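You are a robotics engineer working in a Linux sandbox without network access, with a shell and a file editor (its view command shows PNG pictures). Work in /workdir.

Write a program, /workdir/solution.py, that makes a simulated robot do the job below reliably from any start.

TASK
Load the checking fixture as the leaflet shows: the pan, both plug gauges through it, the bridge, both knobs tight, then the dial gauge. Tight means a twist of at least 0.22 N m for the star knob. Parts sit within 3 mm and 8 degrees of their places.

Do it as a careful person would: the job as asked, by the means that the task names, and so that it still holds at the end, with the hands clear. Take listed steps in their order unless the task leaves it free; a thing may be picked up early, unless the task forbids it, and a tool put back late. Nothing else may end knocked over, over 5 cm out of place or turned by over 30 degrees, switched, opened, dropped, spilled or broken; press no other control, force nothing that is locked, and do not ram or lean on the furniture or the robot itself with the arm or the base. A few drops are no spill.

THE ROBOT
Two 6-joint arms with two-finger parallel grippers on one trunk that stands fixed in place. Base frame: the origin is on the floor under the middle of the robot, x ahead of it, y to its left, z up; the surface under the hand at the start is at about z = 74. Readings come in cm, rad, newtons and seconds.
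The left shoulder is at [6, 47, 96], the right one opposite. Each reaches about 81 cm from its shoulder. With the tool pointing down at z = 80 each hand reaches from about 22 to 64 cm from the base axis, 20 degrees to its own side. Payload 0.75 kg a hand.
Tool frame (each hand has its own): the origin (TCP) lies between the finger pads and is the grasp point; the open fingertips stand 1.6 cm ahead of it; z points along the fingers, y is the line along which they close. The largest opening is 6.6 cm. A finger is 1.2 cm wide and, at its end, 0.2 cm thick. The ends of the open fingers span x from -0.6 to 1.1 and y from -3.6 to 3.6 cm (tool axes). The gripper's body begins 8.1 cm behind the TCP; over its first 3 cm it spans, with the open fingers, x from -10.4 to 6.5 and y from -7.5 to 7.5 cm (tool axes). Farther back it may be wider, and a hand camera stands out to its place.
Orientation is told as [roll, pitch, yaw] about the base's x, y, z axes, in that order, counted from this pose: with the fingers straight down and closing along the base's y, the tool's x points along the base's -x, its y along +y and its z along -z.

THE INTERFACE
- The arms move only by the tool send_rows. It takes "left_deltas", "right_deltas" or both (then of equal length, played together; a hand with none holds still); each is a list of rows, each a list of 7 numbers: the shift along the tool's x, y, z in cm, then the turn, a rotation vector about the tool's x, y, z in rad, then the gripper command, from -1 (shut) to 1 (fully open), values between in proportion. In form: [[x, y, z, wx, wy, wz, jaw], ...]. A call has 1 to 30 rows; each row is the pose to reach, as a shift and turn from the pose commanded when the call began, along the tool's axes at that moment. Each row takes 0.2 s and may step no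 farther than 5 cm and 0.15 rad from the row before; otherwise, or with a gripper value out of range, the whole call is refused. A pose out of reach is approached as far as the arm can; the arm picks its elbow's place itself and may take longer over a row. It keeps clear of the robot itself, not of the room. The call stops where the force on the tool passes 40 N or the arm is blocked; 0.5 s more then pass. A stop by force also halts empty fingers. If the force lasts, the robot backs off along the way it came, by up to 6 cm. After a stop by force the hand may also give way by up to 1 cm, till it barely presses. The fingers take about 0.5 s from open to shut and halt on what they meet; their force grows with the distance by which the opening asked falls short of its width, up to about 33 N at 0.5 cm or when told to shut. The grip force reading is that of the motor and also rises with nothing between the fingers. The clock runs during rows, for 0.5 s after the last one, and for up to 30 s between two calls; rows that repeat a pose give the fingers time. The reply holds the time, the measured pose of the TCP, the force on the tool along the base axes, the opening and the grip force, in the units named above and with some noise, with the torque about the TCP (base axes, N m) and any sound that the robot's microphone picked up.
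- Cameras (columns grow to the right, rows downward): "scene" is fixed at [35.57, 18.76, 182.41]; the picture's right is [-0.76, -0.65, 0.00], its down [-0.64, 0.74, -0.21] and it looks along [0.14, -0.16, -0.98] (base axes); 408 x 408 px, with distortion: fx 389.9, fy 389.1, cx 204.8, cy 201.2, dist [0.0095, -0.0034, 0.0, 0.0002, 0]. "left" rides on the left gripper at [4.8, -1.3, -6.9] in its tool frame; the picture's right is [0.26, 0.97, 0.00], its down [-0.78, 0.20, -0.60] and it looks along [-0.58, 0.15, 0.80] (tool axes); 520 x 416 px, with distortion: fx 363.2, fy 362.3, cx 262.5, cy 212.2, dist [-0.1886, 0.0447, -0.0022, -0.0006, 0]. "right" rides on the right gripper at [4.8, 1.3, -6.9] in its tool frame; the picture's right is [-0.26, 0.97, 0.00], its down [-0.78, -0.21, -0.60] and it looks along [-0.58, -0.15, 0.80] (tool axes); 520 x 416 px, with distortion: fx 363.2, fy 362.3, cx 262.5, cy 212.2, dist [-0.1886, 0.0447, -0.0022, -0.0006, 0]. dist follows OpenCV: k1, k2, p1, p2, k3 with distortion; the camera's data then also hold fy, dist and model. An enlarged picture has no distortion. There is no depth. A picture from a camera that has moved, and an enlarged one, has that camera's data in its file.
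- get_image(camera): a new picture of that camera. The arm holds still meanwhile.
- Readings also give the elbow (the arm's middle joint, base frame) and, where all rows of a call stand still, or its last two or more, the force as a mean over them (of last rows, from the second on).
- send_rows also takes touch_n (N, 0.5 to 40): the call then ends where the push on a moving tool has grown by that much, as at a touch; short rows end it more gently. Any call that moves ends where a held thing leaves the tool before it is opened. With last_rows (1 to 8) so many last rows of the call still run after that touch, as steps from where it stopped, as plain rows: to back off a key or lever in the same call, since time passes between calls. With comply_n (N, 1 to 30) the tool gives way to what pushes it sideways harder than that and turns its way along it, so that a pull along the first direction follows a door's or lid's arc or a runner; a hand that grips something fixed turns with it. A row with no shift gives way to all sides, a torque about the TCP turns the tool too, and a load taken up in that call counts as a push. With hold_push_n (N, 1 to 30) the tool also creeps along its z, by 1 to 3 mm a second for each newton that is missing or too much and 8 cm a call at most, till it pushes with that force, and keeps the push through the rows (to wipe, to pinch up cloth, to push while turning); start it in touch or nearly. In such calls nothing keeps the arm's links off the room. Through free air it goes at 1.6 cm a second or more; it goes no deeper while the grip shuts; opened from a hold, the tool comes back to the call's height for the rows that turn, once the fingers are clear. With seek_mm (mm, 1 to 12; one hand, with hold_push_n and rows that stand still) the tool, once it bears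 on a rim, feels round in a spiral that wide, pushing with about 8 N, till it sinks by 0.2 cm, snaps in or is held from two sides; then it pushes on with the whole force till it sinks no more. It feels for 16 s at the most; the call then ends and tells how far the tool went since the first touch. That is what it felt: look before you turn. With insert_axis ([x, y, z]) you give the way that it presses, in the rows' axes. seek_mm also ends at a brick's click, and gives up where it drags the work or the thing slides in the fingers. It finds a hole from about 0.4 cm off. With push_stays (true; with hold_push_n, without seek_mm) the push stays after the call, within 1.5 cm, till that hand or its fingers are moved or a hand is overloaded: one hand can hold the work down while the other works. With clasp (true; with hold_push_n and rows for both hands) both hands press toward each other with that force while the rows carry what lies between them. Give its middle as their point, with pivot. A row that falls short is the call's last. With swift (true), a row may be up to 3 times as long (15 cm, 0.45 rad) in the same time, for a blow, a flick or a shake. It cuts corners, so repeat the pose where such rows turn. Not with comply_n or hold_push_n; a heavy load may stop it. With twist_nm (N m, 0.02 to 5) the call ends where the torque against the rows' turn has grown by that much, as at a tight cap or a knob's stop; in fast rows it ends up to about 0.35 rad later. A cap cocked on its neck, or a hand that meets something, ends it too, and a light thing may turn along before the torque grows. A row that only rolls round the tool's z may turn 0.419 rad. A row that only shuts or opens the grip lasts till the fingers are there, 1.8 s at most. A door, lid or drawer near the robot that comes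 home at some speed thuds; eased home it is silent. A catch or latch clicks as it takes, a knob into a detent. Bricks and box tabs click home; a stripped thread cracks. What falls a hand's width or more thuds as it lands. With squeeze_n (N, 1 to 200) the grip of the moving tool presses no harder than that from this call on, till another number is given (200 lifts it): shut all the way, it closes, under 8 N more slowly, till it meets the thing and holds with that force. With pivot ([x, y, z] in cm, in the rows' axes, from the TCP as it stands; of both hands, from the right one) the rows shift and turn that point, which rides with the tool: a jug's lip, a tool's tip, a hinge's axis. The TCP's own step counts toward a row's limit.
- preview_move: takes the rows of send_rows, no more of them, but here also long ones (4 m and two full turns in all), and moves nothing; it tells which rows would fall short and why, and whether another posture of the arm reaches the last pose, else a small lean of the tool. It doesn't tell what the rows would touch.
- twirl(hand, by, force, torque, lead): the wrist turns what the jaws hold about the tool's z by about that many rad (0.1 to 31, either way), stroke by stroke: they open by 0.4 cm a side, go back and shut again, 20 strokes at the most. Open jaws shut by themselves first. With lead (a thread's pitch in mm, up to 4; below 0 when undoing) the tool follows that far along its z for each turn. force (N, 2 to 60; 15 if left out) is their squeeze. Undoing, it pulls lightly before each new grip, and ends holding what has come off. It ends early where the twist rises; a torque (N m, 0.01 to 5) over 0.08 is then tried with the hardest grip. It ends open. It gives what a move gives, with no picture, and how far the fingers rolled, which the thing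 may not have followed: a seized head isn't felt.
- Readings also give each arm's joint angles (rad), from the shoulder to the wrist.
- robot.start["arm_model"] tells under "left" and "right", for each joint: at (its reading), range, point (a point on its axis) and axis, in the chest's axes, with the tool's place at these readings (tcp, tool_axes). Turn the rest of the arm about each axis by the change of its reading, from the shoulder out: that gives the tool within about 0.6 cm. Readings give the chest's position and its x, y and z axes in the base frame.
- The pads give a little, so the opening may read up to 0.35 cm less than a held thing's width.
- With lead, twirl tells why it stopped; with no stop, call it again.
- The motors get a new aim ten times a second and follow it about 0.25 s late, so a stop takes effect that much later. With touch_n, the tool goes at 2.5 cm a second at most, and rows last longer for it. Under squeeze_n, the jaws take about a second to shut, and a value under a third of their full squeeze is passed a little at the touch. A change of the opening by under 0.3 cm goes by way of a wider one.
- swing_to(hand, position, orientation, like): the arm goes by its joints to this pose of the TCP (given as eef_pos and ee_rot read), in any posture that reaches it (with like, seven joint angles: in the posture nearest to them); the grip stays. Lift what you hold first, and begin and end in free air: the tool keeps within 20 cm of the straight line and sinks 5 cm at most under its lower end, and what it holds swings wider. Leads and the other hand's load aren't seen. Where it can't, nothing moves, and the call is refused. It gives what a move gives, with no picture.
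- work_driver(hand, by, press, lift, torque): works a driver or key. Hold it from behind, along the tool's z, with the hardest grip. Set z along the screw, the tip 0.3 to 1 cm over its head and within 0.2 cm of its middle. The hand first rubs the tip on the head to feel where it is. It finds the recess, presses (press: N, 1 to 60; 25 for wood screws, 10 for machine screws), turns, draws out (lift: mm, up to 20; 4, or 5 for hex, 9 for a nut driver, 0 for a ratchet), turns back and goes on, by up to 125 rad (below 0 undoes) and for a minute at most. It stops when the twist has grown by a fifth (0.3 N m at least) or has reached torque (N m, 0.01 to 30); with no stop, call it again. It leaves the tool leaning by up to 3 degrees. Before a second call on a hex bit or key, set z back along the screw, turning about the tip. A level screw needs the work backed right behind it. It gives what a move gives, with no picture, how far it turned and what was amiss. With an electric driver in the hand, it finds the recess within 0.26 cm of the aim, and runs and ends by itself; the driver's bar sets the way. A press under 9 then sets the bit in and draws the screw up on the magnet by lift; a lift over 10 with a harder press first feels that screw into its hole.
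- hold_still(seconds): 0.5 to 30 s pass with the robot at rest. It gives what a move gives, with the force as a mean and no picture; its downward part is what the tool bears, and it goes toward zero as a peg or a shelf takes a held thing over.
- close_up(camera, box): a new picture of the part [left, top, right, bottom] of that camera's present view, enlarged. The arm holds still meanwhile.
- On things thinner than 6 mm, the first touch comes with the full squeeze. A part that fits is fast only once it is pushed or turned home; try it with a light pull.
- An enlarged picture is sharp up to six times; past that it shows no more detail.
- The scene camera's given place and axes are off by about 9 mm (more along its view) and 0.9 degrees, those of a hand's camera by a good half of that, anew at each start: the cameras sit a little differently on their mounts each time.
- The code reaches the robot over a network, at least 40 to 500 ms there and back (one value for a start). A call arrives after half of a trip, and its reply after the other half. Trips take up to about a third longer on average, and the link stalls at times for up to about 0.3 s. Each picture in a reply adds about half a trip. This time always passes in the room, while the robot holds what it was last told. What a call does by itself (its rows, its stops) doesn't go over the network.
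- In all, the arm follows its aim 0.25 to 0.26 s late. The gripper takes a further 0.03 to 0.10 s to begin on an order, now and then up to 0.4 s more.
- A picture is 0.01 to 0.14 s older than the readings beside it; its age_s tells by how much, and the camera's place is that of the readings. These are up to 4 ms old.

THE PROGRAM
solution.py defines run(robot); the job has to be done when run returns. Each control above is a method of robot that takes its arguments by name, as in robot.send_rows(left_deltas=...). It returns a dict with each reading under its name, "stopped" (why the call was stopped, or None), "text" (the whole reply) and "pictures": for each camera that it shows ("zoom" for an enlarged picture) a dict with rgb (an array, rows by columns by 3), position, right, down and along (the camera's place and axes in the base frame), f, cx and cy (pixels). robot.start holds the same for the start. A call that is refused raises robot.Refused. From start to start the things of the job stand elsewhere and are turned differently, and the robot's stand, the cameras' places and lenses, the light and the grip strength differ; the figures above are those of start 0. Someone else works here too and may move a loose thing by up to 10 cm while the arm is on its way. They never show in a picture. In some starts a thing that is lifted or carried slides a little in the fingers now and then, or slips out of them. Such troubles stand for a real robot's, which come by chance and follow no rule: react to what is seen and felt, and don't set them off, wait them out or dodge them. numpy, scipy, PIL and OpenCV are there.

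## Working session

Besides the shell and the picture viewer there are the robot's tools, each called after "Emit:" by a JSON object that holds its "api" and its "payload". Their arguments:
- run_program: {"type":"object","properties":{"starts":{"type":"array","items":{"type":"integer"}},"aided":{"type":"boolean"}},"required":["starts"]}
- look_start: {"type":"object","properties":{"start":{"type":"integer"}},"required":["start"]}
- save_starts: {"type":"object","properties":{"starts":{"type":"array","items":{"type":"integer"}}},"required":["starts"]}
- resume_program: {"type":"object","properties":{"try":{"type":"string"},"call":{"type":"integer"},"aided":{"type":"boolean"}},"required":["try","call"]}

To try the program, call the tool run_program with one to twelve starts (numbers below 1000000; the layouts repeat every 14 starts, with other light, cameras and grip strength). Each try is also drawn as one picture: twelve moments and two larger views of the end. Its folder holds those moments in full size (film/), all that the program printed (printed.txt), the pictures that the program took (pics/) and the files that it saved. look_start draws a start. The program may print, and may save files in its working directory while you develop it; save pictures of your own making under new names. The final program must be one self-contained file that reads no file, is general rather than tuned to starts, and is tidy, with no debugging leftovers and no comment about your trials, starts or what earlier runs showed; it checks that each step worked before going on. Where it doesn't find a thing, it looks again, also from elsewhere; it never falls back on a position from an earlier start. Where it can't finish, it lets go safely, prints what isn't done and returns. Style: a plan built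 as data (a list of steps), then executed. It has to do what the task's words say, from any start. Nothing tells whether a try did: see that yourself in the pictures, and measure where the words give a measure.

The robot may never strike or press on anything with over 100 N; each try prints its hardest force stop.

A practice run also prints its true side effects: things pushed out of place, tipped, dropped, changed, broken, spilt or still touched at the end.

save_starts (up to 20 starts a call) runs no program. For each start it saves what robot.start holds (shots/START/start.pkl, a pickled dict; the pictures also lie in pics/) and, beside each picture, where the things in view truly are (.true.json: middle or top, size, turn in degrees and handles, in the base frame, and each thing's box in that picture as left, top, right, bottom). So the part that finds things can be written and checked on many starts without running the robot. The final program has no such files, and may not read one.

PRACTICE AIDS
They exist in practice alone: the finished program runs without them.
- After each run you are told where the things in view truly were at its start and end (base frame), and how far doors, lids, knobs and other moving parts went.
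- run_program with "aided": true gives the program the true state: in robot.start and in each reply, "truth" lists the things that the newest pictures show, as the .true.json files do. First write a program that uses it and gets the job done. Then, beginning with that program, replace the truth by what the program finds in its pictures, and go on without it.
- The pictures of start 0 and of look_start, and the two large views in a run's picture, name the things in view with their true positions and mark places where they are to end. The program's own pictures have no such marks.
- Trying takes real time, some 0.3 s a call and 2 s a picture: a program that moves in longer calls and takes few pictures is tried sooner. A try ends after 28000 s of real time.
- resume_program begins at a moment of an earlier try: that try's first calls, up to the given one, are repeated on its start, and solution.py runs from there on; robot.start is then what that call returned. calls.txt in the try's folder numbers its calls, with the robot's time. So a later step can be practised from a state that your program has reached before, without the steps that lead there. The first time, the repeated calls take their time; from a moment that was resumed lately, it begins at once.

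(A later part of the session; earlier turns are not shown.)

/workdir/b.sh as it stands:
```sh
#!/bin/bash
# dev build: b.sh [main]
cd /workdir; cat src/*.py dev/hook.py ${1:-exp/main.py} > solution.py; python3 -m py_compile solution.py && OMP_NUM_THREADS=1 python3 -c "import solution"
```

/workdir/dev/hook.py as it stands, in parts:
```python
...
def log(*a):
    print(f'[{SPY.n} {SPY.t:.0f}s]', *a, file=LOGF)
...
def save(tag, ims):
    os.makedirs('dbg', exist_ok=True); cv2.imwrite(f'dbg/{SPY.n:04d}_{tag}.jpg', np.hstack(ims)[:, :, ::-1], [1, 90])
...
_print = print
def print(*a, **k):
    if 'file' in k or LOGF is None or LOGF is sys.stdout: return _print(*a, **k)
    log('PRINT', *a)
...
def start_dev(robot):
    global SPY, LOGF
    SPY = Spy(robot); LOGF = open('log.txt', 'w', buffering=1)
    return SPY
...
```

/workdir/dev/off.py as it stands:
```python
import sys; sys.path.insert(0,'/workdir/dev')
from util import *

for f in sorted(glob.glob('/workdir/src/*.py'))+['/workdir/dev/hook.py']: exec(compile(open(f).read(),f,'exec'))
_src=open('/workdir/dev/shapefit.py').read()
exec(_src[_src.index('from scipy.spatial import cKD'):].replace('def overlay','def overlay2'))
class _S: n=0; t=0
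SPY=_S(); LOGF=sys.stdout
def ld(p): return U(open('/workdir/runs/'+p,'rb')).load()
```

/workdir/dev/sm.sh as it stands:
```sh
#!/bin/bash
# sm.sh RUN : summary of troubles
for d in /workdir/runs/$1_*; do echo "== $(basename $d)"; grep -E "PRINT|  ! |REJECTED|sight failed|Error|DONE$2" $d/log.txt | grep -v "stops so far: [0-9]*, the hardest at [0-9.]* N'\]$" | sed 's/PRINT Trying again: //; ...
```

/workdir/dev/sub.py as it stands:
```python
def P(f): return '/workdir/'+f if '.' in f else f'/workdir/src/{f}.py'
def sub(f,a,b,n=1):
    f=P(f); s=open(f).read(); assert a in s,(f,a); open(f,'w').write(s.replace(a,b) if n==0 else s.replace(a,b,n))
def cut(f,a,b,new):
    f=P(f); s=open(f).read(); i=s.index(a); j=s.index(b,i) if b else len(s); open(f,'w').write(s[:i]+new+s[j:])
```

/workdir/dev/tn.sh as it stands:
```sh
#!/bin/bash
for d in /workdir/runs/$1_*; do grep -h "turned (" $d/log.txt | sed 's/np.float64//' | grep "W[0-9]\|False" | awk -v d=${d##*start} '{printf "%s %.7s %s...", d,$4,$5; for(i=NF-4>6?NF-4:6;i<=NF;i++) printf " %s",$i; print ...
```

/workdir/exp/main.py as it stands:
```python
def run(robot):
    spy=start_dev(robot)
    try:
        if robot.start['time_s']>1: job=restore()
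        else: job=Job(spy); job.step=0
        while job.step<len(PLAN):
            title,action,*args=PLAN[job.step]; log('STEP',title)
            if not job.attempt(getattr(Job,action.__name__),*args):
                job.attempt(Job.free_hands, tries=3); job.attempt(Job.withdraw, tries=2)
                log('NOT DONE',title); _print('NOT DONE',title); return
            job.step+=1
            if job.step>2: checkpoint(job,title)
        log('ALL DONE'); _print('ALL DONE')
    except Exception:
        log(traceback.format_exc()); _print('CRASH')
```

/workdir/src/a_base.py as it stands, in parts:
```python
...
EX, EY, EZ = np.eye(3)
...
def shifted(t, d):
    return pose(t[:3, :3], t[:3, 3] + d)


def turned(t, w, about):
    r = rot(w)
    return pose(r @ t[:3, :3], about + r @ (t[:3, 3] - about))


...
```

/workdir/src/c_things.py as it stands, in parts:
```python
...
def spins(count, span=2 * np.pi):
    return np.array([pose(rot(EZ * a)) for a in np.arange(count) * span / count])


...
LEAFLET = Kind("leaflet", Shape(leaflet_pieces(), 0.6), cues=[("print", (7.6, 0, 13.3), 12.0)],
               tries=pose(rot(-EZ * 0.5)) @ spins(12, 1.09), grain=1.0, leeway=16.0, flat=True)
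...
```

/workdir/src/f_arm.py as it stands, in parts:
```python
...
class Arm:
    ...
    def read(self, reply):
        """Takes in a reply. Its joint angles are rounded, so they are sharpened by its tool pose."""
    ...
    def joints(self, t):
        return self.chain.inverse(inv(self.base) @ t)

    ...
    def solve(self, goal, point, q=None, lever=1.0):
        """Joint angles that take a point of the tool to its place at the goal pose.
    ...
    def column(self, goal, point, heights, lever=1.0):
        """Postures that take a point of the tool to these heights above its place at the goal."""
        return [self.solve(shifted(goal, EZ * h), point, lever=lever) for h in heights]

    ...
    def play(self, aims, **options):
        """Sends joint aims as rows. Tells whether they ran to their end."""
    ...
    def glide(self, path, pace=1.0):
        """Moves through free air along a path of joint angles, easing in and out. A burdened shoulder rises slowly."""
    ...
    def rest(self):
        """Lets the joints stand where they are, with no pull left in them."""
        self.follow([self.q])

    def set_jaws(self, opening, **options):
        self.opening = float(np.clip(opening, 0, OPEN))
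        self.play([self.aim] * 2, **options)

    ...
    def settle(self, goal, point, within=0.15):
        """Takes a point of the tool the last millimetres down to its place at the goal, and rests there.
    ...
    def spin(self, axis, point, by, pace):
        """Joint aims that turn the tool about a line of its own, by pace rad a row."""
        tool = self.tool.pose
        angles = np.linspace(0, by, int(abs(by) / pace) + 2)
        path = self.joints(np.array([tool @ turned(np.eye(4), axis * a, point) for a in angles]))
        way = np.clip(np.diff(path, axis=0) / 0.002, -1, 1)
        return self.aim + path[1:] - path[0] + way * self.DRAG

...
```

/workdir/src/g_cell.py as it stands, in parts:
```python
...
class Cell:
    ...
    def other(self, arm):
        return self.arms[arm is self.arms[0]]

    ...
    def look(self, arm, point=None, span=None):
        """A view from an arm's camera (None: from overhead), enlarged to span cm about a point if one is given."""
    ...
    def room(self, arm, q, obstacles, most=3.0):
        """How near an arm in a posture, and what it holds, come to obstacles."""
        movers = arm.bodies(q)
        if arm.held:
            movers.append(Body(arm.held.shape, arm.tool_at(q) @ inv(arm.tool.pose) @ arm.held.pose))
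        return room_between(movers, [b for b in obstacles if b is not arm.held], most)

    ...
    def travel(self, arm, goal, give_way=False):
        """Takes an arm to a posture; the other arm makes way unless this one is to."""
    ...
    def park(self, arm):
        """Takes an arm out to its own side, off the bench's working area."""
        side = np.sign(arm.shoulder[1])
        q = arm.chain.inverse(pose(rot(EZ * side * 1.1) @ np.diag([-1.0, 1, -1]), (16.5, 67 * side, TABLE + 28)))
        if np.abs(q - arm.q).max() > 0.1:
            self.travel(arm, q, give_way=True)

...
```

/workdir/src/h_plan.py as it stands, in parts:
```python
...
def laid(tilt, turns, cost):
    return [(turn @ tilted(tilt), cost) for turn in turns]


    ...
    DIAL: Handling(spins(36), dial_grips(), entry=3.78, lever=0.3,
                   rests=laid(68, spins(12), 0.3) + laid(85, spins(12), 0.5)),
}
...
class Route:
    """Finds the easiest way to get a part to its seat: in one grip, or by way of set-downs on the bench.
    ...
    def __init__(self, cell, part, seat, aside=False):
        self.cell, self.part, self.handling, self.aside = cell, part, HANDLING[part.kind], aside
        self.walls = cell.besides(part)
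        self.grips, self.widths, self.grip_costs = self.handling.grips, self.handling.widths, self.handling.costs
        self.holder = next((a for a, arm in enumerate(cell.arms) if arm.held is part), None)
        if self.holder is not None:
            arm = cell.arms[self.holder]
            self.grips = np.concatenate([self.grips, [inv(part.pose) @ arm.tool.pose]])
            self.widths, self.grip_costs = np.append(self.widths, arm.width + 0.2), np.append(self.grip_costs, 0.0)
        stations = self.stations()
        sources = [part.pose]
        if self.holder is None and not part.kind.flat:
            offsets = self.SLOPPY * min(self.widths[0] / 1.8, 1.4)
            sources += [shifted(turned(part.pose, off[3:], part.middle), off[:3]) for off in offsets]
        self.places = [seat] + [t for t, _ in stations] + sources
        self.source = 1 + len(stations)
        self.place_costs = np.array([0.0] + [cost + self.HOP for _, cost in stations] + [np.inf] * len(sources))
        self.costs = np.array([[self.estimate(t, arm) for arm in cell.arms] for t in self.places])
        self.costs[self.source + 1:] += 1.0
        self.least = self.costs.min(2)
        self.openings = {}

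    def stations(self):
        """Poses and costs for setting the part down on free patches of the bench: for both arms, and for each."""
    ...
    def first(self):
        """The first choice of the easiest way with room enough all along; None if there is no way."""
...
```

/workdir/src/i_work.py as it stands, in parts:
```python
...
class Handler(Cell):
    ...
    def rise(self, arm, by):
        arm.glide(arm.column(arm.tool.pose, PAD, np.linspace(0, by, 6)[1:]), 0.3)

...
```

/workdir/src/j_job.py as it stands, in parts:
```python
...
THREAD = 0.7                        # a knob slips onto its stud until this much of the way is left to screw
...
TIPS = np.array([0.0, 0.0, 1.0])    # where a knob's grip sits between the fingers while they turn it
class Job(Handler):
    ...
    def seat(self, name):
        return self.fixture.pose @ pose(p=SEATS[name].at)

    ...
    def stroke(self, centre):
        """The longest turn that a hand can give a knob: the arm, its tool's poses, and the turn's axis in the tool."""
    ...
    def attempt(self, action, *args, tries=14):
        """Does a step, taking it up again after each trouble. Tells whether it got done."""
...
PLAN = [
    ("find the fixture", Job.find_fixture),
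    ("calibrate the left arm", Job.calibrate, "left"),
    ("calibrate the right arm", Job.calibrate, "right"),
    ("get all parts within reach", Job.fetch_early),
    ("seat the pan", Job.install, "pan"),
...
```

```bash
cd /workdir; awk -F'[][ ]' '$2>=680 && $2<=944' runs/036_start247/log.txt | grep "route\|inspect\|gauge \|PRINT\|press\|STEP" | cut -c1-230 | head -80
```

```text
[681 1395s] gauge S dial g [ 56.62 -50.38  80.96] tilt 179.5 score 0.75 change [-0.27 -0.11  0.33]mm [ 0.04  0.19 -0.21]deg
[681 1395s] picked dial gauge width 4.06 of 4.2
[681 1395s] route dial g 11.9 r@123(58,-51) lean27 a152 o1.8 c0.1 > r@123(57,-51) lean40 a140 o0.7 c2.0 > r@118(57,-52) lean55 a140 o1.8 c0.5 > r@118(57,-53) lean55 a30 o1.8 c0.2 > r@0(52,-1) lean30 a30 o1.8 c0.2
[685 1405s] gauge S dial g [ 57.03 -50.22  80.17] tilt 179.6 score 0.75 change [-0.   -0.    0.01]mm [-0.01  0.01 -0.01]deg
[685 1405s] route dial g 12.0 r@121(58,-51) lean27 a152 o1.8 c0.1 > r@121(57,-51) lean40 a140 o0.7 c2.1 > r@118(57,-52) lean55 a140 o1.8 c0.5 > r@118(57,-53) lean55 a30 o1.8 c0.2 > r@0(52,-1) lean30 a30 o1.8 c0.2
[694 1426s] press 7 calls; above -0.07 off [ 0.06 -0.11 -0.66] [ 0.13 -0.11 -0.16] F [4.7, -1.8, 5.5]
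[697 1432s] route dial g 3.3 r@s0(57,-51) lean40 a140 o1.8 c0.6 > r@94(57,-52) lean55 a140 o1.8 c0.5 > r@94(57,-53) lean55 a30 o1.8 c0.2 > r@0(52,-1) lean30 a30 o1.8 c0.2
[703 1442s] inspect right dial g [ 57.16 -50.25  77.01] tilt 179.6 moved [ 0.03  0.01 -0.13] low -0.01 score 0.76
[703 1442s] route dial g 3.9 r@s130(58,-52) lean28 a140 o1.8 c1.3 > r@94(57,-52) lean55 a140 o1.8 c0.5 > r@94(57,-53) lean55 a30 o1.8 c0.2 > r@0(52,-1) lean30 a30 o1.8 c0.2
[715 1468s] gauge S dial g [ 57.15 -50.3   81.09] tilt 178.6 score 0.71 change [ 0.03 -0.08  0.31]mm [-0.05 -0.7  -0.24]deg
[715 1468s] picked dial gauge width 4.06 of 4.2
[715 1468s] route dial g 10.9 r@128(58,-52) lean27 a152 o1.8 c0.1 > r@128(57,-51) lean39 a140 o1.2 c1.0 > r@118(57,-52) lean55 a140 o1.8 c0.5 > r@118(57,-53) lean55 a30 o1.8 c0.2 > r@0(52,-1) lean30 a30 o1.8 c0.2
[719 1475s] gauge S dial g [ 57.02 -50.2   80.05] tilt 178.6 score 0.71 change [-0. -0.  0.]mm [-0.02  0.04 -0.01]deg
[719 1475s] route dial g 10.9 r@121(58,-52) lean27 a152 o1.8 c0.1 > r@121(57,-51) lean39 a140 o1.2 c1.0 > r@118(57,-52) lean55 a140 o1.8 c0.5 > r@118(57,-53) lean55 a30 o1.8 c0.2 > r@0(52,-1) lean30 a30 o1.8 c0.2
[728 1493s] press 7 calls; above -0.04 off [-0.04  0.05 -0.35] [0.39 0.33 0.4 ] F [-7.7, 1.9, 5.5]
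[731 1499s] route dial g 3.1 r@s0(57,-51) lean39 a140 o1.8 c0.5 > r@94(57,-52) lean55 a140 o1.8 c0.5 > r@94(57,-53) lean55 a30 o1.8 c0.2 > r@0(52,-1) lean30 a30 o1.8 c0.2
[737 1509s] inspect right dial g [ 56.97 -50.43  76.98] tilt 179.7 moved [-0.16 -0.17 -0.25] low -0.03 score 0.74
[737 1509s] route dial g 3.9 r@s130(58,-52) lean28 a140 o1.8 c1.3 > r@94(57,-52) lean55 a140 o1.8 c0.5 > r@94(57,-53) lean55 a30 o1.8 c0.2 > r@0(52,-1) lean30 a30 o1.8 c0.2
[751 1536s] gauge S dial g [ 57.05 -50.51  81.4 ] tilt 178.5 score 0.64 change [-0.3  -0.04 -0.13]mm [-0.13 -0.9  -0.1 ]deg
[751 1536s] picked dial gauge width 4.06 of 4.2
[751 1536s] route dial g 10.8 r@128(58,-51) lean28 a151 o1.8 c0.1 > r@128(57,-51) lean38 a140 o1.2 c0.9 > r@118(57,-52) lean55 a140 o1.8 c0.5 > r@118(57,-53) lean55 a30 o1.8 c0.2 > r@0(52,-1) lean30 a30 o1.8 c0.2
[755 1542s] gauge S dial g [ 57.02 -50.39  80.3 ] tilt 178.5 score 0.64 change [-0.04  0.01  0.05]mm [0.09 0.31 0.05]deg
[755 1542s] route dial g 10.9 r@121(58,-51) lean27 a151 o1.8 c0.1 > r@121(57,-51) lean38 a140 o1.2 c1.0 > r@118(57,-52) lean55 a140 o1.8 c0.5 > r@118(57,-53) lean55 a30 o1.8 c0.2 > r@0(52,-1) lean30 a30 o1.8 c0.2
[762 1558s] press 5 calls; above -0.06 off [-0.08  0.34 -0.65] [ 0.66  0.39 -0.24] F [-6.7, 2.3, 4.7]
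[765 1564s] route dial g 3.9 r@s130(58,-51) lean28 a140 o1.8 c1.3 > r@94(57,-52) lean55 a140 o1.8 c0.5 > r@94(57,-53) lean55 a30 o1.8 c0.2 > r@0(52,-1) lean30 a30 o1.8 c0.2
[771 1574s] inspect right dial g [ 56.89 -50.15  77.01] tilt 179.7 moved [-0.05 -0.01  0.01] low -0.00 score 0.73
[771 1574s] route dial g 3.9 r@s130(57,-51) lean28 a140 o1.8 c1.3 > r@94(57,-52) lean55 a140 o1.8 c0.5 > r@94(57,-53) lean55 a30 o1.8 c0.2 > r@0(52,-1) lean30 a30 o1.8 c0.2
[783 1598s] gauge S dial g [ 56.67 -50.24  80.83] tilt 179.3 score 0.72 change [-0.3  -0.01  0.14]mm [-0.32 -0.57 -0.17]deg
[783 1598s] picked dial gauge width 4.06 of 4.2
[783 1598s] route dial g 11.6 r@128(58,-52) lean27 a152 o1.8 c0.1 > r@128(57,-51) lean39 a140 o0.7 c1.7 > r@118(57,-52) lean55 a140 o1.8 c0.5 > r@118(57,-53) lean55 a30 o1.8 c0.2 > r@0(52,-1) lean30 a30 o1.8 c0.2
[787 1609s] gauge S dial g [ 56.9  -50.16  80.16] tilt 179.4 score 0.72 change [-0.    0.   -0.01]mm [-0.02  0.05 -0.  ]deg
[787 1609s] route dial g 11.7 r@122(58,-52) lean27 a152 o1.8 c0.1 > r@122(57,-51) lean39 a140 o0.7 c1.8 > r@118(57,-52) lean55 a140 o1.8 c0.5 > r@118(57,-53) lean55 a30 o1.8 c0.2 > r@0(52,-1) lean30 a30 o1.8 c0.2
[794 1627s] press 5 calls; above 0.01 off [0.37 0.04 0.08] [-0.08  0.45  4.07] F [-10.7, 2.7, 5.5]
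[797 1633s] route dial g 3.9 r@s130(58,-52) lean28 a140 o1.8 c1.3 > r@94(57,-52) lean55 a140 o1.8 c0.5 > r@94(57,-53) lean55 a30 o1.8 c0.2 > r@0(52,-1) lean30 a30 o1.8 c0.2
[803 1643s] inspect right dial g [ 56.96 -50.22  77.  ] tilt 179.7 moved [-0.07  0.01 -0.03] low -0.01 score 0.69
[803 1643s] route dial g 3.9 r@s130(58,-51) lean28 a140 o1.8 c1.3 > r@94(57,-52) lean55 a140 o1.8 c0.5 > r@94(57,-53) lean55 a30 o1.8 c0.2 > r@0(52,-1) lean30 a30 o1.8 c0.2
[815 1668s] gauge S dial g [ 57.04 -50.33  81.3 ] tilt 179.4 score 0.74 change [-0.23 -0.01 -1.51]mm [-0.23  0.02 -0.17]deg
[815 1668s] picked dial gauge width 4.06 of 4.2
[815 1668s] route dial g 11.7 r@128(58,-52) lean27 a152 o1.8 c0.1 > r@128(57,-51) lean39 a140 o0.7 c1.8 > r@118(57,-52) lean55 a140 o1.8 c0.5 > r@118(57,-53) lean55 a30 o1.8 c0.2 > r@0(52,-1) lean30 a30 o1.8 c0.2
[819 1680s] gauge S dial g [ 57.06 -50.28  80.33] tilt 179.5 score 0.73 change [ 0.01  0.   -0.03]mm [-0.02 -0.03 -0.01]deg
[819 1680s] route dial g 11.7 r@121(58,-52) lean27 a152 o1.8 c0.1 > r@121(57,-51) lean39 a140 o0.7 c1.8 > r@118(57,-52) lean55 a140 o1.8 c0.5 > r@118(57,-53) lean55 a30 o1.8 c0.2 > r@0(52,-1) lean30 a30 o1.8 c0.2
[827 1699s] press 6 calls; above -0.05 off [-0.27 -0.22 -0.47] [0.04 0.12 0.32] F [-2.4, -0.1, 4.3]
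[830 1706s] PRINT Trying again: the dial gauge gets no nearer to its seat
[830 1706s] route dial g 3.9 r@s130(58,-52) lean28 a140 o1.8 c1.3 > r@94(57,-52) lean55 a140 o1.8 c0.5 > r@94(57,-53) lean55 a30 o1.8 c0.2 > r@0(52,-1) lean30 a30 o1.8 c0.2
[836 1715s] inspect right dial g [ 56.94 -50.27  77.02] tilt 179.7 moved [-0.03  0.    0.04] low 0.01 score 0.74
[836 1715s] route dial g 3.9 r@s130(58,-52) lean38 a130 o1.8 c1.4 > r@94(57,-52) lean45 a130 o1.8 c0.4 > r@94(57,-53) lean55 a30 o1.8 c0.2 > r@0(52,-1) lean30 a30 o1.8 c0.2
[849 1742s] gauge S dial g [ 56.95 -50.33  81.27] tilt 179.0 score 0.65 change [-0.14 -0.04 -0.74]mm [0.93 0.09 0.8 ]deg
[849 1742s] picked dial gauge width 4.06 of 4.2
[849 1742s] route dial g 2.8 r@118(57,-51) lean58 a143 o1.8 c0.7 > r@118(57,-53) lean55 a30 o1.8 c0.2 > r@0(52,-1) lean30 a30 o1.8 c0.2
[853 1751s] gauge S dial g [ 56.6  -49.76  78.77] tilt 85.7 score 0.72 change [ 0.07  0.03 -0.23]mm [-0.17 -0.34  0.11]deg
[853 1751s] route dial g 2.4 r@118(57,-51) lean57 a142 o1.8 c0.2 > r@118(57,-53) lean55 a30 o1.8 c0.2 > r@0(52,-1) lean30 a30 o1.8 c0.2
[863 1768s] press 7 calls; above 0.00 off [0.17 0.27 0.02] [ 0.5  -0.04 -0.05] F [-4.9, -0.8, 3.6]
[866 1773s] route dial g 0.5 r@s0(57,-53) lean55 a30 o1.8 c0.3 > r@0(52,-1) lean30 a30 o1.8 c0.2
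[872 1787s] inspect right dial g [ 56.99 -50.34  76.1 ] tilt 89.9 moved [-0.03 -0.12  0.16] low 0.01 score 0.67
[872 1787s] route dial g 0.6 r@s0(57,-53) lean50 a40 o1.8 c0.2 > r@0(53,-1) lean40 a40 o1.8 c0.3
[887 1813s] gauge S dial g [ 56.81 -50.29  80.24] tilt 90.4 score 0.61 change [-0.15 -0.13  0.45]mm [-0.17 -0.04 -0.1 ]deg
[887 1813s] picked dial gauge width 4.06 of 4.2
[887 1813s] route dial g 0.7 r@0(52,-1) lean40 a40 o1.8 c0.7
[895 1835s] gauge W dial g [52.51 -0.42 87.45] tilt 0.9 score 0.75 change [ 0.19  0.42 -0.41]mm [ 0.16 -0.15  0.06]deg
[895 1835s] route dial g 0.3 r@0(52,-1) lean40 a40 o1.8 c0.3
[900 1842s] gauge W dial g [52.6  -0.07 85.36] tilt 1.2 score 0.80 change [-0.27 -0.25  0.5 ]mm [-0.4  -0.05  0.49]deg
[933 1889s] press 31 calls; above -0.01 off [-0.08  0.16 -0.11] [-0.23  0.32  0.79] F [-2.1, -0.8, 3.8]
[940 1898s] CHECKPOINT stand the dial gauge in the bridge
[940 1898s] STEP check the loaded fixture
```

```bash
cd /workdir && export OMP_NUM_THREADS=1 && cat > /tmp/e.py <<'E'
from sub import *
sub('h_plan','''        stations = self.stations()
        sources = [part.pose]
        if self.holder is None and not part.kind.flat:
            offsets = self.SLOPPY * min(self.widths[0] / 1.8, 1.4)
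            sources += [shifted(turned(part.pose, off[3:], part.middle), off[:3]) for off in offsets]
''','''        stations = self.stations()
        offsets = self.SLOPPY * min(self.widths[0] / 1.8, 1.4) if self.holder is None and not part.kind.flat else []
        sources = [part.pose] + [shifted(turned(part.pose, off[3:], part.middle), off[:3]) for off in offsets]
''')
sub('h_plan','''        self.costs[self.source + 1:] += 1.0
''','''        closing = (part.pose @ self.handling.alike[:, None] @ self.grips)[..., :3, 1]
        for place, off in enumerate(offsets, self.source + 1):      # jaws square a part up, but not about their line
            self.costs[place] += 0.9 + 6 * np.abs(closing @ off[3:])
''')
E
PYTHONPATH=dev python3 /tmp/e.py; ls runs/036_start247/dbg | grep pkl | tr '\n' ' '; cat > /tmp/t.py <<'E'
exec(open('/workdir/dev/off.py').read())
import time
for f in sorted(glob.glob('/workdir/runs/036_start247/dbg/0[678]*_check_unmoved.pkl')):
    c,looks,(arm,part)=ld(f[14:])
    t=time.time(); r=Route(c,part,c.seat('dial')); r.first(); print(f[-24:],time.time()-t)
E
python3 /tmp/t.py
```

```text
0083_inspect.pkl 0087_check_unmoved.pkl 0095_gauge_grip.pkl 0103_gauge_grip.pkl 0108_gauge_grip.pkl 0129_locate.pkl 0137_inspect.pkl 0141_check_unmoved.pkl 0149_gauge_grip.pkl 0156_gauge_grip.pkl 0161_gauge_grip.pkl 0178_locate.pkl 0185_inspect.pkl 0189_check_unmoved.pkl 0197_gauge_grip.pkl 0205_gauge_grip.pkl 0211_gauge_grip.pkl 0231_locate.pkl 0238_inspect.pkl 0242_check_unmoved.pkl 0250_gauge_grip.pkl 0258_gauge_grip.pkl 0263_gauge_grip.pkl 0289_locate.pkl 0296_inspect.pkl 0301_check_unmoved.pkl 0315_gauge_grip.pkl 0322_gauge_grip.pkl 0328_gauge_grip.pkl 0342_locate.pkl 0409_wayleft.pkl 0416_inspect.pkl 0420_check_unmoved.pkl 0429_gauge_grip.pkl 0437_gauge_grip.pkl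 0443_gauge_grip.pkl 0465_locate.pkl 0578_wayleft.pkl 0625_wayleft.pkl 0633_inspect.pkl 0637_check_unmoved.pkl 0645_gauge_grip.pkl 0650_gauge_grip.pkl 0669_inspect.pkl 0673_check_unmoved.pkl 0681_gauge_grip.pkl 0685_gauge_grip.pkl 0703_inspect.pkl 0707_check_unmoved.pkl 0715_gauge_grip.pkl 0719_gauge_grip.pkl 0737_inspect.pkl 0741_check_unmoved.pkl 0751_gauge_grip.pkl 0755_gauge_grip.pkl 0771_inspect.pkl 0775_check_unmoved.pkl 0783_gauge_grip.pkl 0787_gauge_grip.pkl 0803_inspect.pkl 0807_check_unmoved.pkl 0815_gauge_grip.pkl 0819_gauge_grip.pkl 0836_inspect.pkl 0840_check_unmoved.pkl 0849_gauge_grip.pkl 0853_gauge_grip.pkl 0872_inspect.pkl 0876_check_unmoved.pkl 0887_gauge_grip.pkl 0895_gauge_grip.pkl 0900_gauge_grip.pkl 0939_locate.pkl ck_0074.pkl ck_0075.pkl ck_0130.pkl ck_0179.pkl ck_0232.pkl ck_0290.pkl ck_0343.pkl ck_0410.pkl ck_0466.pkl ck_0579.pkl ck_0626.pkl ck_0940.pkl ck_0944.pkl over.pkl [0 0s] route dial g 4.1 r@s14(38,-6) lean40 a140 o1.8 c1.5 > r@94(57,-52) lean55 a140 o1.8 c0.5 > r@94(57,-53) lean55 a30 o1.8 c0.2 > r@0(52,-1) lean30 a30 o1.8 c0.2
g/0637_check_unmoved.pkl 1.8384084701538086
[0 0s] route dial g 4.0 r@s39(57,-51) lean39 a140 o1.8 c1.4 > r@94(57,-52) lean55 a140 o1.8 c0.5 > r@94(57,-53) lean55 a30 o1.8 c0.2 > r@0(52,-1) lean30 a30 o1.8 c0.2
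g/0673_check_unmoved.pkl 0.8297948837280273
[0 0s] route dial g 4.0 r@s39(58,-51) lean39 a140 o1.8 c1.4 > r@94(57,-52) lean55 a140 o1.8 c0.5 > r@94(57,-53) lean55 a30 o1.8 c0.2 > r@0(52,-1) lean30 a30 o1.8 c0.2
g/0707_check_unmoved.pkl 0.7453961372375488
[0 0s] route dial g 4.0 r@s39(57,-51) lean39 a140 o1.8 c1.4 > r@94(57,-52) lean55 a140 o1.8 c0.5 > r@94(57,-53) lean55 a30 o1.8 c0.2 > r@0(52,-1) lean30 a30 o1.8 c0.2
g/0741_check_unmoved.pkl 0.9740278720855713
[0 0s] route dial g 4.0 r@s39(57,-51) lean39 a140 o1.8 c1.4 > r@94(57,-52) lean55 a140 o1.8 c0.5 > r@94(57,-53) lean55 a30 o1.8 c0.2 > r@0(52,-1) lean30 a30 o1.8 c0.2
g/0775_check_unmoved.pkl 1.15492844581604
[0 0s] route dial g 4.0 r@s39(57,-51) lean39 a140 o1.8 c1.4 > r@94(57,-52) lean55 a140 o1.8 c0.5 > r@94(57,-53) lean55 a30 o1.8 c0.2 > r@0(52,-1) lean30 a30 o1.8 c0.2
g/0807_check_unmoved.pkl 0.6547551155090332
[0 0s] route dial g 4.0 r@s39(57,-51) lean39 a140 o1.8 c1.4 > r@94(57,-52) lean55 a140 o1.8 c0.5 > r@94(57,-53) lean55 a30 o1.8 c0.2 > r@0(52,-1) lean30 a30 o1.8 c0.2
g/0840_check_unmoved.pkl 0.9432799816131592
[0 0s] route dial g 0.6 r@s0(57,-53) lean50 a40 o1.8 c0.2 > r@0(53,-1) lean40 a40 o1.8 c0.3
g/0876_check_unmoved.pkl 0.641779899597168
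```

```bash
cd /workdir && export OMP_NUM_THREADS=1 && cat > /tmp/e.py <<'E'
from sub import *
sub('h_plan','rests=laid(68, spins(12), 0.3) + laid(85, spins(12), 0.5)),','rests=laid(68, spins(12), 0.3) + laid(85, spins(12), 0.5) + laid(97, spins(12), 2.0)),')
E
PYTHONPATH=dev python3 /tmp/e.py; cat > /tmp/t.py <<'E'
exec(open('/workdir/dev/off.py').read())
import time
for n in ('0645','0681','0715','0849'):
    c,looks,a=ld(f'036_start247/dbg/{n}_gauge_grip.pkl')
    t=time.time(); r=Route(c,a[0].held,c.seat('dial')); r.first(); print(n,time.time()-t)
E
python3 /tmp/t.py; awk 'length>120' src/*.py; ./b.sh
```

```text
[0 0s] route dial g 4.7 r@166(57,-51) lean53 a150 o1.8 c0.7 > r@166(57,-53) lean57 a40 o1.8 c0.5 > r@0(53,-1) lean40 a40 o1.8 c0.3
0645 0.43700289726257324
[0 0s] route dial g 4.6 r@166(57,-51) lean55 a152 o1.8 c0.6 > r@166(57,-53) lean57 a40 o1.8 c0.5 > r@0(53,-1) lean40 a40 o1.8 c0.3
0681 0.4218027591705322
[0 0s] route dial g 4.6 r@166(57,-51) lean56 a153 o1.8 c0.6 > r@166(57,-53) lean57 a40 o1.8 c0.5 > r@0(53,-1) lean40 a40 o1.8 c0.3
0715 0.4154806137084961
[0 0s] route dial g 2.8 r@154(57,-51) lean58 a143 o1.8 c0.7 > r@154(57,-53) lean55 a30 o1.8 c0.2 > r@0(52,-1) lean30 a30 o1.8 c0.2
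0849 0.4254190921783447
```

Emit:
{"api": "run_program", "payload": {"starts": [259,260,261,262,263,264,265,266,267,268,269,271], "aided": true}}

```text
start 259: the program ran to its end; ended at 1623 s after 887 calls; force stops 0; side effects: none; picture: runs/037_start259/film.png
truly, at the start (base frame, cm): 
truly, at the end (base frame, cm): cover pan middle [52.0, -1.0, 78.6], turned -90.0 degrees; round plug gauge middle [49.2, 3.5, 78.4], turned 177.0 degrees; square plug gauge middle [54.8, -5.5, 78.4], turned 90.0 degrees; clamp bridge middle [52.0, -1.1, 80.6], turned -90.0 degrees; dial gauge middle [52.0, -1.1, 80.4], turned -148.0 degrees; star knob middle [52.0, 9.6, 82.2], turned 123.0 degrees; star knob middle [52.0, -11.6, 82.2], turned 106.0 degrees
ALL DONE

start 260: the program ran to its end; ended at 1203 s after 753 calls; force stops 0; side effects: none; picture: runs/037_start260/film.png
truly, at the start (base frame, cm): cover pan middle [44.3, 31.7, 75.4], turned 100.0 degrees; round plug gauge middle [47.3, -16.2, 76.2], turned -116.0 degrees; square plug gauge middle [64.2, -30.0, 76.2], turned 85.0 degrees; clamp bridge middle [63.7, 38.2, 74.6], turned -39.0 degrees; dial gauge middle [37.6, -31.2, 75.3], turned -171.0 degrees; star knob middle [62.3, -21.9, 75.0], turned -42.0 degrees; star knob middle [51.3, -32.1, 76.6], turned -155.0 degrees
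truly, at the end (base frame, cm): cover pan middle [52.0, -1.0, 78.6], turned -90.0 degrees; round plug gauge middle [49.2, 3.5, 78.4], turned 161.0 degrees; square plug gauge middle [54.8, -5.5, 78.4], turned 90.0 degrees; clamp bridge middle [52.0, -1.1, 80.6], turned -90.0 degrees; dial gauge middle [52.1, -1.0, 80.4], turned 94.0 degrees; star knob middle [52.0, -11.6, 82.2], turned -113.0 degrees; star knob middle [52.0, 9.6, 82.2], turned -30.0 degrees
ALL DONE

start 261: the program ran to its end; ended at 1257 s after 769 calls; force stops 0; side effects: none; picture: runs/037_start261/film.png
truly, at the start (base frame, cm): cover pan middle [42.8, 24.4, 75.4], turned 73.0 degrees; round plug gauge middle [35.7, 2.1, 76.2], turned -125.0 degrees; square plug gauge middle [65.8, -29.8, 76.2], turned 75.0 degrees; clamp bridge middle [61.9, 36.3, 74.6], turned -86.0 degrees; dial gauge middle [38.2, -6.9, 77.0], turned -109.0 degrees; star knob middle [64.5, 9.9, 75.0], turned -102.0 degrees; star knob middle [46.9, -40.4, 75.2], turned -73.0 degrees
truly, at the end (base frame, cm): cover pan middle [52.0, -1.0, 78.6], turned -90.0 degrees; round plug gauge middle [49.2, 3.5, 78.4], turned -107.0 degrees; square plug gauge middle [54.8, -5.5, 78.4], turned 90.0 degrees; clamp bridge middle [52.0, -1.1, 80.6], turned -90.0 degrees; dial gauge middle [52.0, -1.0, 80.4], turned 137.0 degrees; star knob middle [52.0, 9.6, 82.2], turned -50.0 degrees; star knob middle [52.0, -11.6, 82.2], turned -28.0 degrees
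ALL DONE

start 262: the program ran to its end; ended at 1278 s after 761 calls; force stops 0; side effects: none; picture: runs/037_start262/film.png
truly, at the start (base frame, cm): cover pan middle [34.5, 30.0, 75.4], turned 57.0 degrees; round plug gauge middle [36.2, -27.9, 76.2], turned -164.0 degrees; square plug gauge middle [50.3, -18.4, 76.2], turned 149.0 degrees; clamp bridge middle [65.4, 28.5, 74.6], turned -35.0 degrees; dial gauge middle [64.8, -32.6, 75.3], turned -114.0 degrees; star knob middle [61.6, -18.7, 75.0], turned -6.0 degrees; star knob middle [39.7, -18.5, 75.0], turned 89.0 degrees
truly, at the end (base frame, cm): cover pan middle [52.0, -1.0, 78.6], turned -90.0 degrees; round plug gauge middle [49.2, 3.5, 78.4], turned -82.0 degrees; square plug gauge middle [54.8, -5.5, 78.4], turned 0.0 degrees; clamp bridge middle [52.0, -1.0, 80.6], turned -90.0 degrees; dial gauge middle [52.0, -1.0, 80.4], turned 163.0 degrees; star knob middle [52.0, -11.6, 82.2], turned -100.0 degrees; star knob middle [52.0, 9.6, 82.2], turned 154.0 degrees
ALL DONE

start 263: the program ran to its end; ended at 1172 s after 738 calls; force stops 0; side effects: none; picture: runs/037_start263/film.png
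truly, at the start (base frame, cm): cover pan middle [37.3, 15.4, 75.4], turned -4.0 degrees; round plug gauge middle [38.9, -21.0, 76.2], turned 65.0 degrees; square plug gauge middle [64.2, -23.7, 76.2], turned 2.0 degrees; clamp bridge middle [42.7, -3.5, 74.6], turned 9.0 degrees; dial gauge middle [45.7, -43.7, 76.1], turned -91.0 degrees; star knob middle [48.2, -53.6, 76.6], turned 90.0 degrees; star knob middle [41.2, -33.4, 75.0], turned -148.0 degrees
truly, at the end (base frame, cm): cover pan middle [52.0, -21.0, 78.6], turned -90.0 degrees; round plug gauge middle [49.2, -16.5, 78.4], turned 23.0 degrees; square plug gauge middle [54.8, -25.5, 78.4], turned -180.0 degrees; clamp bridge middle [52.0, -21.0, 80.6], turned 90.0 degrees; dial gauge middle [52.0, -21.0, 80.4], turned -42.0 degrees; star knob middle [52.0, -10.4, 82.2], turned -119.0 degrees; star knob middle [52.0, -31.6, 82.2], turned 143.0 degrees
ALL DONE

start 264: the program ran to its end; ended at 1403 s after 861 calls; force stops 0; side effects: none; picture: runs/037_start264/film.png
truly, at the start (base frame, cm): cover pan middle [40.8, 25.6, 75.4], turned -45.0 degrees; round plug gauge middle [38.9, -0.7, 76.2], turned 74.0 degrees; square plug gauge middle [41.9, -31.8, 76.2], turned -96.0 degrees; clamp bridge middle [55.6, 32.7, 74.6], turned -101.0 degrees; dial gauge middle [61.2, -9.6, 76.3], turned -92.0 degrees; star knob middle [58.7, -44.5, 75.0], turned -127.0 degrees; star knob middle [41.6, -13.0, 75.0], turned 124.0 degrees
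truly, at the end (base frame, cm): cover pan middle [52.0, -1.0, 78.6], turned -90.0 degrees; round plug gauge middle [49.2, 3.5, 78.4], turned 168.0 degrees; square plug gauge middle [54.8, -5.5, 78.4], turned 90.0 degrees; clamp bridge middle [52.1, -1.0, 80.6], turned 90.0 degrees; dial gauge middle [52.0, -1.1, 80.4], turned 120.0 degrees; star knob middle [52.0, 9.6, 82.2], turned -16.0 degrees; star knob middle [52.0, -11.6, 82.2], turned 88.0 degrees
ALL DONE

start 265: the program ran to its end; ended at 1530 s after 989 calls; force stops 0; side effects: none; picture: runs/037_start265/film.png
truly, at the start (base frame, cm): cover pan middle [43.8, 27.4, 75.4], turned 112.0 degrees; round plug gauge middle [47.2, 8.8, 76.2], turned 146.0 degrees; square plug gauge middle [41.5, -5.4, 76.2], turned 8.0 degrees; clamp bridge middle [64.3, 39.9, 74.6], turned 59.0 degrees; dial gauge middle [58.4, -35.0, 76.1], turned -117.0 degrees; star knob middle [59.7, -24.0, 76.6], turned -73.0 degrees; star knob middle [68.7, -32.8, 75.0], turned -87.0 degrees
truly, at the end (base frame, cm): cover pan middle [57.0, 4.0, 78.6], turned -90.0 degrees; round plug gauge middle [54.2, 8.5, 78.4], turned -170.0 degrees; square plug gauge middle [59.8, -0.5, 78.4], turned 1.0 degrees; clamp bridge middle [57.0, 3.9, 80.6], turned -90.0 degrees; dial gauge middle [57.0, 4.0, 80.4], turned 153.0 degrees; star knob middle [57.0, 14.6, 82.2], turned 85.0 degrees; star knob middle [57.0, -6.6, 82.2], turned 159.0 degrees
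ALL DONE

start 266: the program ran to its end; ended at 1509 s after 957 calls; force stops 0; side effects: none; picture: runs/037_start266/film.png
truly, at the start (base frame, cm): cover pan middle [38.1, 19.7, 75.4], turned 51.0 degrees; round plug gauge middle [38.4, -17.1, 76.2], turned -150.0 degrees; square plug gauge middle [71.6, -21.3, 76.2], turned -119.0 degrees; clamp bridge middle [62.3, 34.4, 74.6], turned 80.0 degrees; dial gauge middle [59.0, -28.3, 77.7], turned 121.0 degrees; star knob middle [48.2, -31.8, 75.0], turned -22.0 degrees; star knob middle [48.8, -17.2, 75.0], turned -9.0 degrees
truly, at the end (base frame, cm): cover pan middle [57.0, 4.0, 78.6], turned -90.0 degrees; round plug gauge middle [54.2, 8.5, 78.4], turned -82.0 degrees; square plug gauge middle [59.8, -0.5, 78.4], turned -90.0 degrees; clamp bridge middle [57.1, 4.0, 80.6], turned 90.0 degrees; dial gauge middle [57.0, 4.0, 80.4], turned -96.0 degrees; star knob middle [57.0, 14.6, 82.2], turned 159.0 degrees; star knob middle [57.0, -6.6, 82.2], turned -70.0 degrees
ALL DONE

start 267: the program ran to its end; ended at 1464 s after 842 calls; force stops 0; side effects: none; picture: runs/037_start267/film.png
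truly, at the start (base frame, cm): cover pan middle [45.4, 20.8, 75.4], turned -18.0 degrees; round plug gauge middle [40.7, 4.5, 76.2], turned -67.0 degrees; square plug gauge middle [55.7, -16.0, 76.2], turned 92.0 degrees; clamp bridge middle [55.2, 34.4, 74.6], turned -162.0 degrees; dial gauge middle [43.9, -18.1, 75.3], turned -105.0 degrees; star knob middle [43.1, -29.1, 75.0], turned 146.0 degrees; star knob middle [52.5, -27.4, 76.6], turned -158.0 degrees
truly, at the end (base frame, cm): cover pan middle [52.0, -1.0, 78.6], turned -90.0 degrees; round plug gauge middle [49.2, 3.5, 78.4], turned 20.0 degrees; square plug gauge middle [54.8, -5.5, 78.4], turned 0.0 degrees; clamp bridge middle [52.0, -1.0, 80.6], turned 90.0 degrees; dial gauge middle [52.1, -1.0, 80.4], turned 169.0 degrees; star knob middle [52.0, 9.6, 82.2], turned 43.0 degrees; star knob middle [52.0, -11.6, 82.2], turned 109.0 degrees
ALL DONE

start 268: the program ran to its end; ended at 1660 s after 982 calls; force stops 0; side effects: none; picture: runs/037_start268/film.png
truly, at the start (base frame, cm): cover pan middle [36.1, 15.0, 75.4], turned 77.0 degrees; round plug gauge middle [43.2, -28.3, 76.2], turned -104.0 degrees; square plug gauge middle [38.9, -34.8, 76.2], turned -29.0 degrees; clamp bridge middle [61.0, 29.8, 74.6], turned 7.0 degrees; dial gauge middle [56.0, -24.8, 76.1], turned -41.0 degrees; star knob middle [51.2, -33.7, 76.6], turned 4.0 degrees; star knob middle [61.4, -41.7, 75.6], turned 94.0 degrees
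truly, at the end (base frame, cm): cover pan middle [52.0, -6.0, 78.6], turned -90.0 degrees; round plug gauge middle [49.2, -1.5, 78.4], turned -48.0 degrees; square plug gauge middle [54.8, -10.5, 78.4], turned 180.0 degrees; clamp bridge middle [52.0, -6.0, 80.6], turned -90.0 degrees; dial gauge middle [52.0, -6.0, 80.4], turned 138.0 degrees; star knob middle [52.0, -16.6, 82.2], turned -41.0 degrees; star knob middle [52.0, 4.6, 82.2], turned -57.0 degrees
ALL DONE

start 269: the program ran to its end; ended at 1503 s after 945 calls; force stops 0; side effects: none; picture: runs/037_start269/film.png
truly, at the start (base frame, cm): cover pan middle [37.3, 26.8, 75.4], turned 137.0 degrees; round plug gauge middle [63.1, -28.0, 76.2], turned 139.0 degrees; square plug gauge middle [34.5, -34.6, 76.2], turned -139.0 degrees; clamp bridge middle [45.7, 13.8, 74.6], turned -177.0 degrees; dial gauge middle [45.3, -20.9, 76.3], turned -162.0 degrees; star knob middle [63.0, -43.5, 75.0], turned 54.0 degrees; star knob middle [50.4, -35.4, 76.6], turned 90.0 degrees
truly, at the end (base frame, cm): cover pan middle [52.0, -6.0, 78.6], turned -90.0 degrees; round plug gauge middle [49.2, -1.5, 78.4], turned 143.0 degrees; square plug gauge middle [54.8, -10.5, 78.4], turned 89.0 degrees; clamp bridge middle [52.0, -6.0, 80.6], turned 90.0 degrees; dial gauge middle [52.0, -6.0, 80.4], turned 156.0 degrees; star knob middle [52.0, -16.6, 82.2], turned -1.0 degrees; star knob middle [52.0, 4.6, 82.2], turned -124.0 degrees
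ALL DONE

start 271: the program ran to its end; ended at 1838 s after 994 calls; force stops 0; side effects: none; picture: runs/037_start271/film.png
truly, at the start (base frame, cm): cover pan middle [47.9, 23.6, 75.4], turned 60.0 degrees; round plug gauge middle [62.6, -32.8, 74.9], turned 95.0 degrees; square plug gauge middle [67.2, -25.0, 76.2], turned -20.0 degrees; clamp bridge middle [64.6, 9.3, 74.6], turned 84.0 degrees; dial gauge middle [39.5, -23.7, 75.3], turned 134.0 degrees; star knob middle [53.1, -34.0, 76.6], turned 133.0 degrees; star knob middle [47.2, -45.4, 75.2], turned -7.0 degrees
truly, at the end (base frame, cm): cover pan middle [52.0, -6.0, 78.6], turned -90.0 degrees; round plug gauge middle [49.2, -1.5, 78.4], turned 12.0 degrees; square plug gauge middle [54.8, -10.5, 78.4], turned 1.0 degrees; clamp bridge middle [52.0, -6.0, 80.6], turned -90.0 degrees; dial gauge middle [52.0, -6.0, 80.4], turned -91.0 degrees; star knob middle [52.0, -16.6, 82.2], turned 88.0 degrees; star knob middle [52.0, 4.6, 82.2], turned 104.0 degrees
ALL DONE
```

```bash
cd /workdir; dev/sm.sh 037; dev/tn.sh 037
```

```text
== 037_start259
[127 254s] the bridge was hemmed in
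   x2
[327 619s] the bridge has moved
[887 1623s] ALL DONE
== 037_start260
[753 1203s] ALL DONE
== 037_start261
[769 1257s] ALL DONE
== 037_start262
[761 1278s] ALL DONE
== 037_start263
[28 46s] sight failed left
[738 1172s] ALL DONE
== 037_start264
[92 195s] the pan has moved
[861 1402s] ALL DONE
== 037_start265
[989 1530s] ALL DONE
== 037_start266
[957 1509s] ALL DONE
== 037_start267
[308 539s] the bridge has moved
[842 1464s] ALL DONE
== 037_start268
[367 636s] the star knob has moved
[982 1660s] ALL DONE
== 037_start269
[23 34s] sight failed left
[945 1503s] ALL DONE
== 037_start271
[118 276s] the bridge was hemmed in
   x2
[394 787s] the bridge has moved
[994 1838s] ALL DONE
259 ((-0.08 True)... 127:8 73:-19T W5:43 W8:50 W8:44
259 ((-0.04 True)... 94:-29T W22:44 W6:41 W2:41
260 ((-0.08 True)... 128:6 75:-23T W15:42 W2:41 W2:41
260 ((-0.04 True)... 116:-19T W5:42 W5:43 W5:41
261 ((-0.08 True)... 128:8 65:-36T W2:41 W1:41 W2:44
261 ((-0.04 True)... 83:-26T W16:41 W29:43 W2:45
262 ((-0.08 True)... 128:6 66:-15T W2:41 W5:43 W5:41
262 ((-0.04 True)... 92:-22T W16:41 W9:43 W5:42
263 ((-0.09 True)... 128:12 68:-26T W12:48 W15:44 W18:49
263 ((-0.05 True)... 85:-17T W16:40 W22:41 W25:43
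264 ((-0.10 True)... 128:3 85:-25T W26:40 W26:43 W5:43
264 ((-0.08 True)... 92:-24T W54:36(w2.86) W61:36(w2.87) W49:45
265 ((-0.15 True)... 127:42 11:-16T W110:45 W109:62 W109:68
265 ((-0.02 True)... 44:-29T W16:40 W19:40 W2:42
266 ((-0.16 True)... 130:28 122:-16T W98:62 W97:58 W97:63
266 ((-0.03 True)... 14:-17T W71:39 W1:47 W5:46
267 ((-0.08 True)... 128:9 69:-23T W5:49 W9:50 W12:47
267 ((-0.05 True)... 103:-28T W18:44 W22:40 W1:45
268 ((-0.09 True)... 127:27 12:-23T W19:47 W1:40 W5:51
268 ((-0.09 True)... 94:-20T W87:51 W77:65 W87:56
269 ((-0.09 True)... 128:6 85:-28T W15:42 W18:44 W1:41
269 ((-0.10 True)... 138:-19T W82:54 W42:57 W82:56
271 ((-0.08 True)... 128:4 60:-32T W12:40 W15:43 W2:43
271 ((-0.08 True)... 117:-22T W84:60 W12:57 W62:61
```

```bash
cd /workdir && cat > exp/probe.py <<'E'
def run(robot):
    spy=start_dev(robot)
    try:
        job=Job(spy); job.step=0
        while job.step<len(PLAN):
            title,action,*args=PLAN[job.step]; log('STEP',title)
            if not job.attempt(getattr(Job,action.__name__),*args):
                log('NOT DONE',title); _print('NOT DONE',title); return
            job.step+=1
        log('ALL DONE'); _print('ALL DONE')
        leaf=[t for t in job.things if t.kind is LEAFLET]
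        ims=[job.look(None,job.fixture.middle,30.0).rgb,job.look(None,job.seated['dial'].middle,10.0).rgb]
        if leaf: ims+=[job.look(None,leaf[0].middle+EY*y-EZ*4,24.0).rgb for y in (8,-14)]
        save('leaf',ims)
        spy.hold_still(seconds=30)
        for name in ('right knob','left knob'):
            down=shifted(job.seat(name),-EZ*THREAD)
            arm,tools,axis=job.stroke(down[:3,3]+EZ*1.45)
            k0=int(np.argmax([job.room(arm,q,[job.seated['dial']],3.0) for q in arm.joints(tools[:-3])]))
            tools=tools[k0:]
            job.park(job.other(arm)); arm.opening=5.6
            job.travel(arm,arm.solve(shifted(tools[0],EZ*4.0),TIPS,arm.joints(tools[0])))
            arm.glide(arm.column(tools[0],TIPS,[3.0,2.0,1.0,0.3]),0.15); arm.settle(tools[0],TIPS,0.2)
            q0=arm.q[5]; out=[]
            def state():
                t=arm.twist; r=spy.get_image(camera=arm.name)
                ks=[t for t in r['truth'] if 'knob' in t['name']]
                k=min(ks,key=lambda t:np.linalg.norm(np.array(t['centre'])-down[:3,3])) if ks else {}
                out.append(f"{np.degrees(arm.q[5]-q0):.0f}/{t*100:.0f}/{k.get('yaw',0):.0f}")
            state(); arm.set_jaws(0.0)
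            for aim in arm.spin(axis,TIPS,0.6,0.06):
                arm.play([aim]); state()
            log('PROBE',name,axis[0].round(2),' '.join(out))
            arm.rest(); arm.set_jaws(5.6); job.rise(arm,5.0)
    except Exception:
        log(traceback.format_exc()); _print('CRASH')
E
./b.sh exp/probe.py
```

```text
(no output)
```

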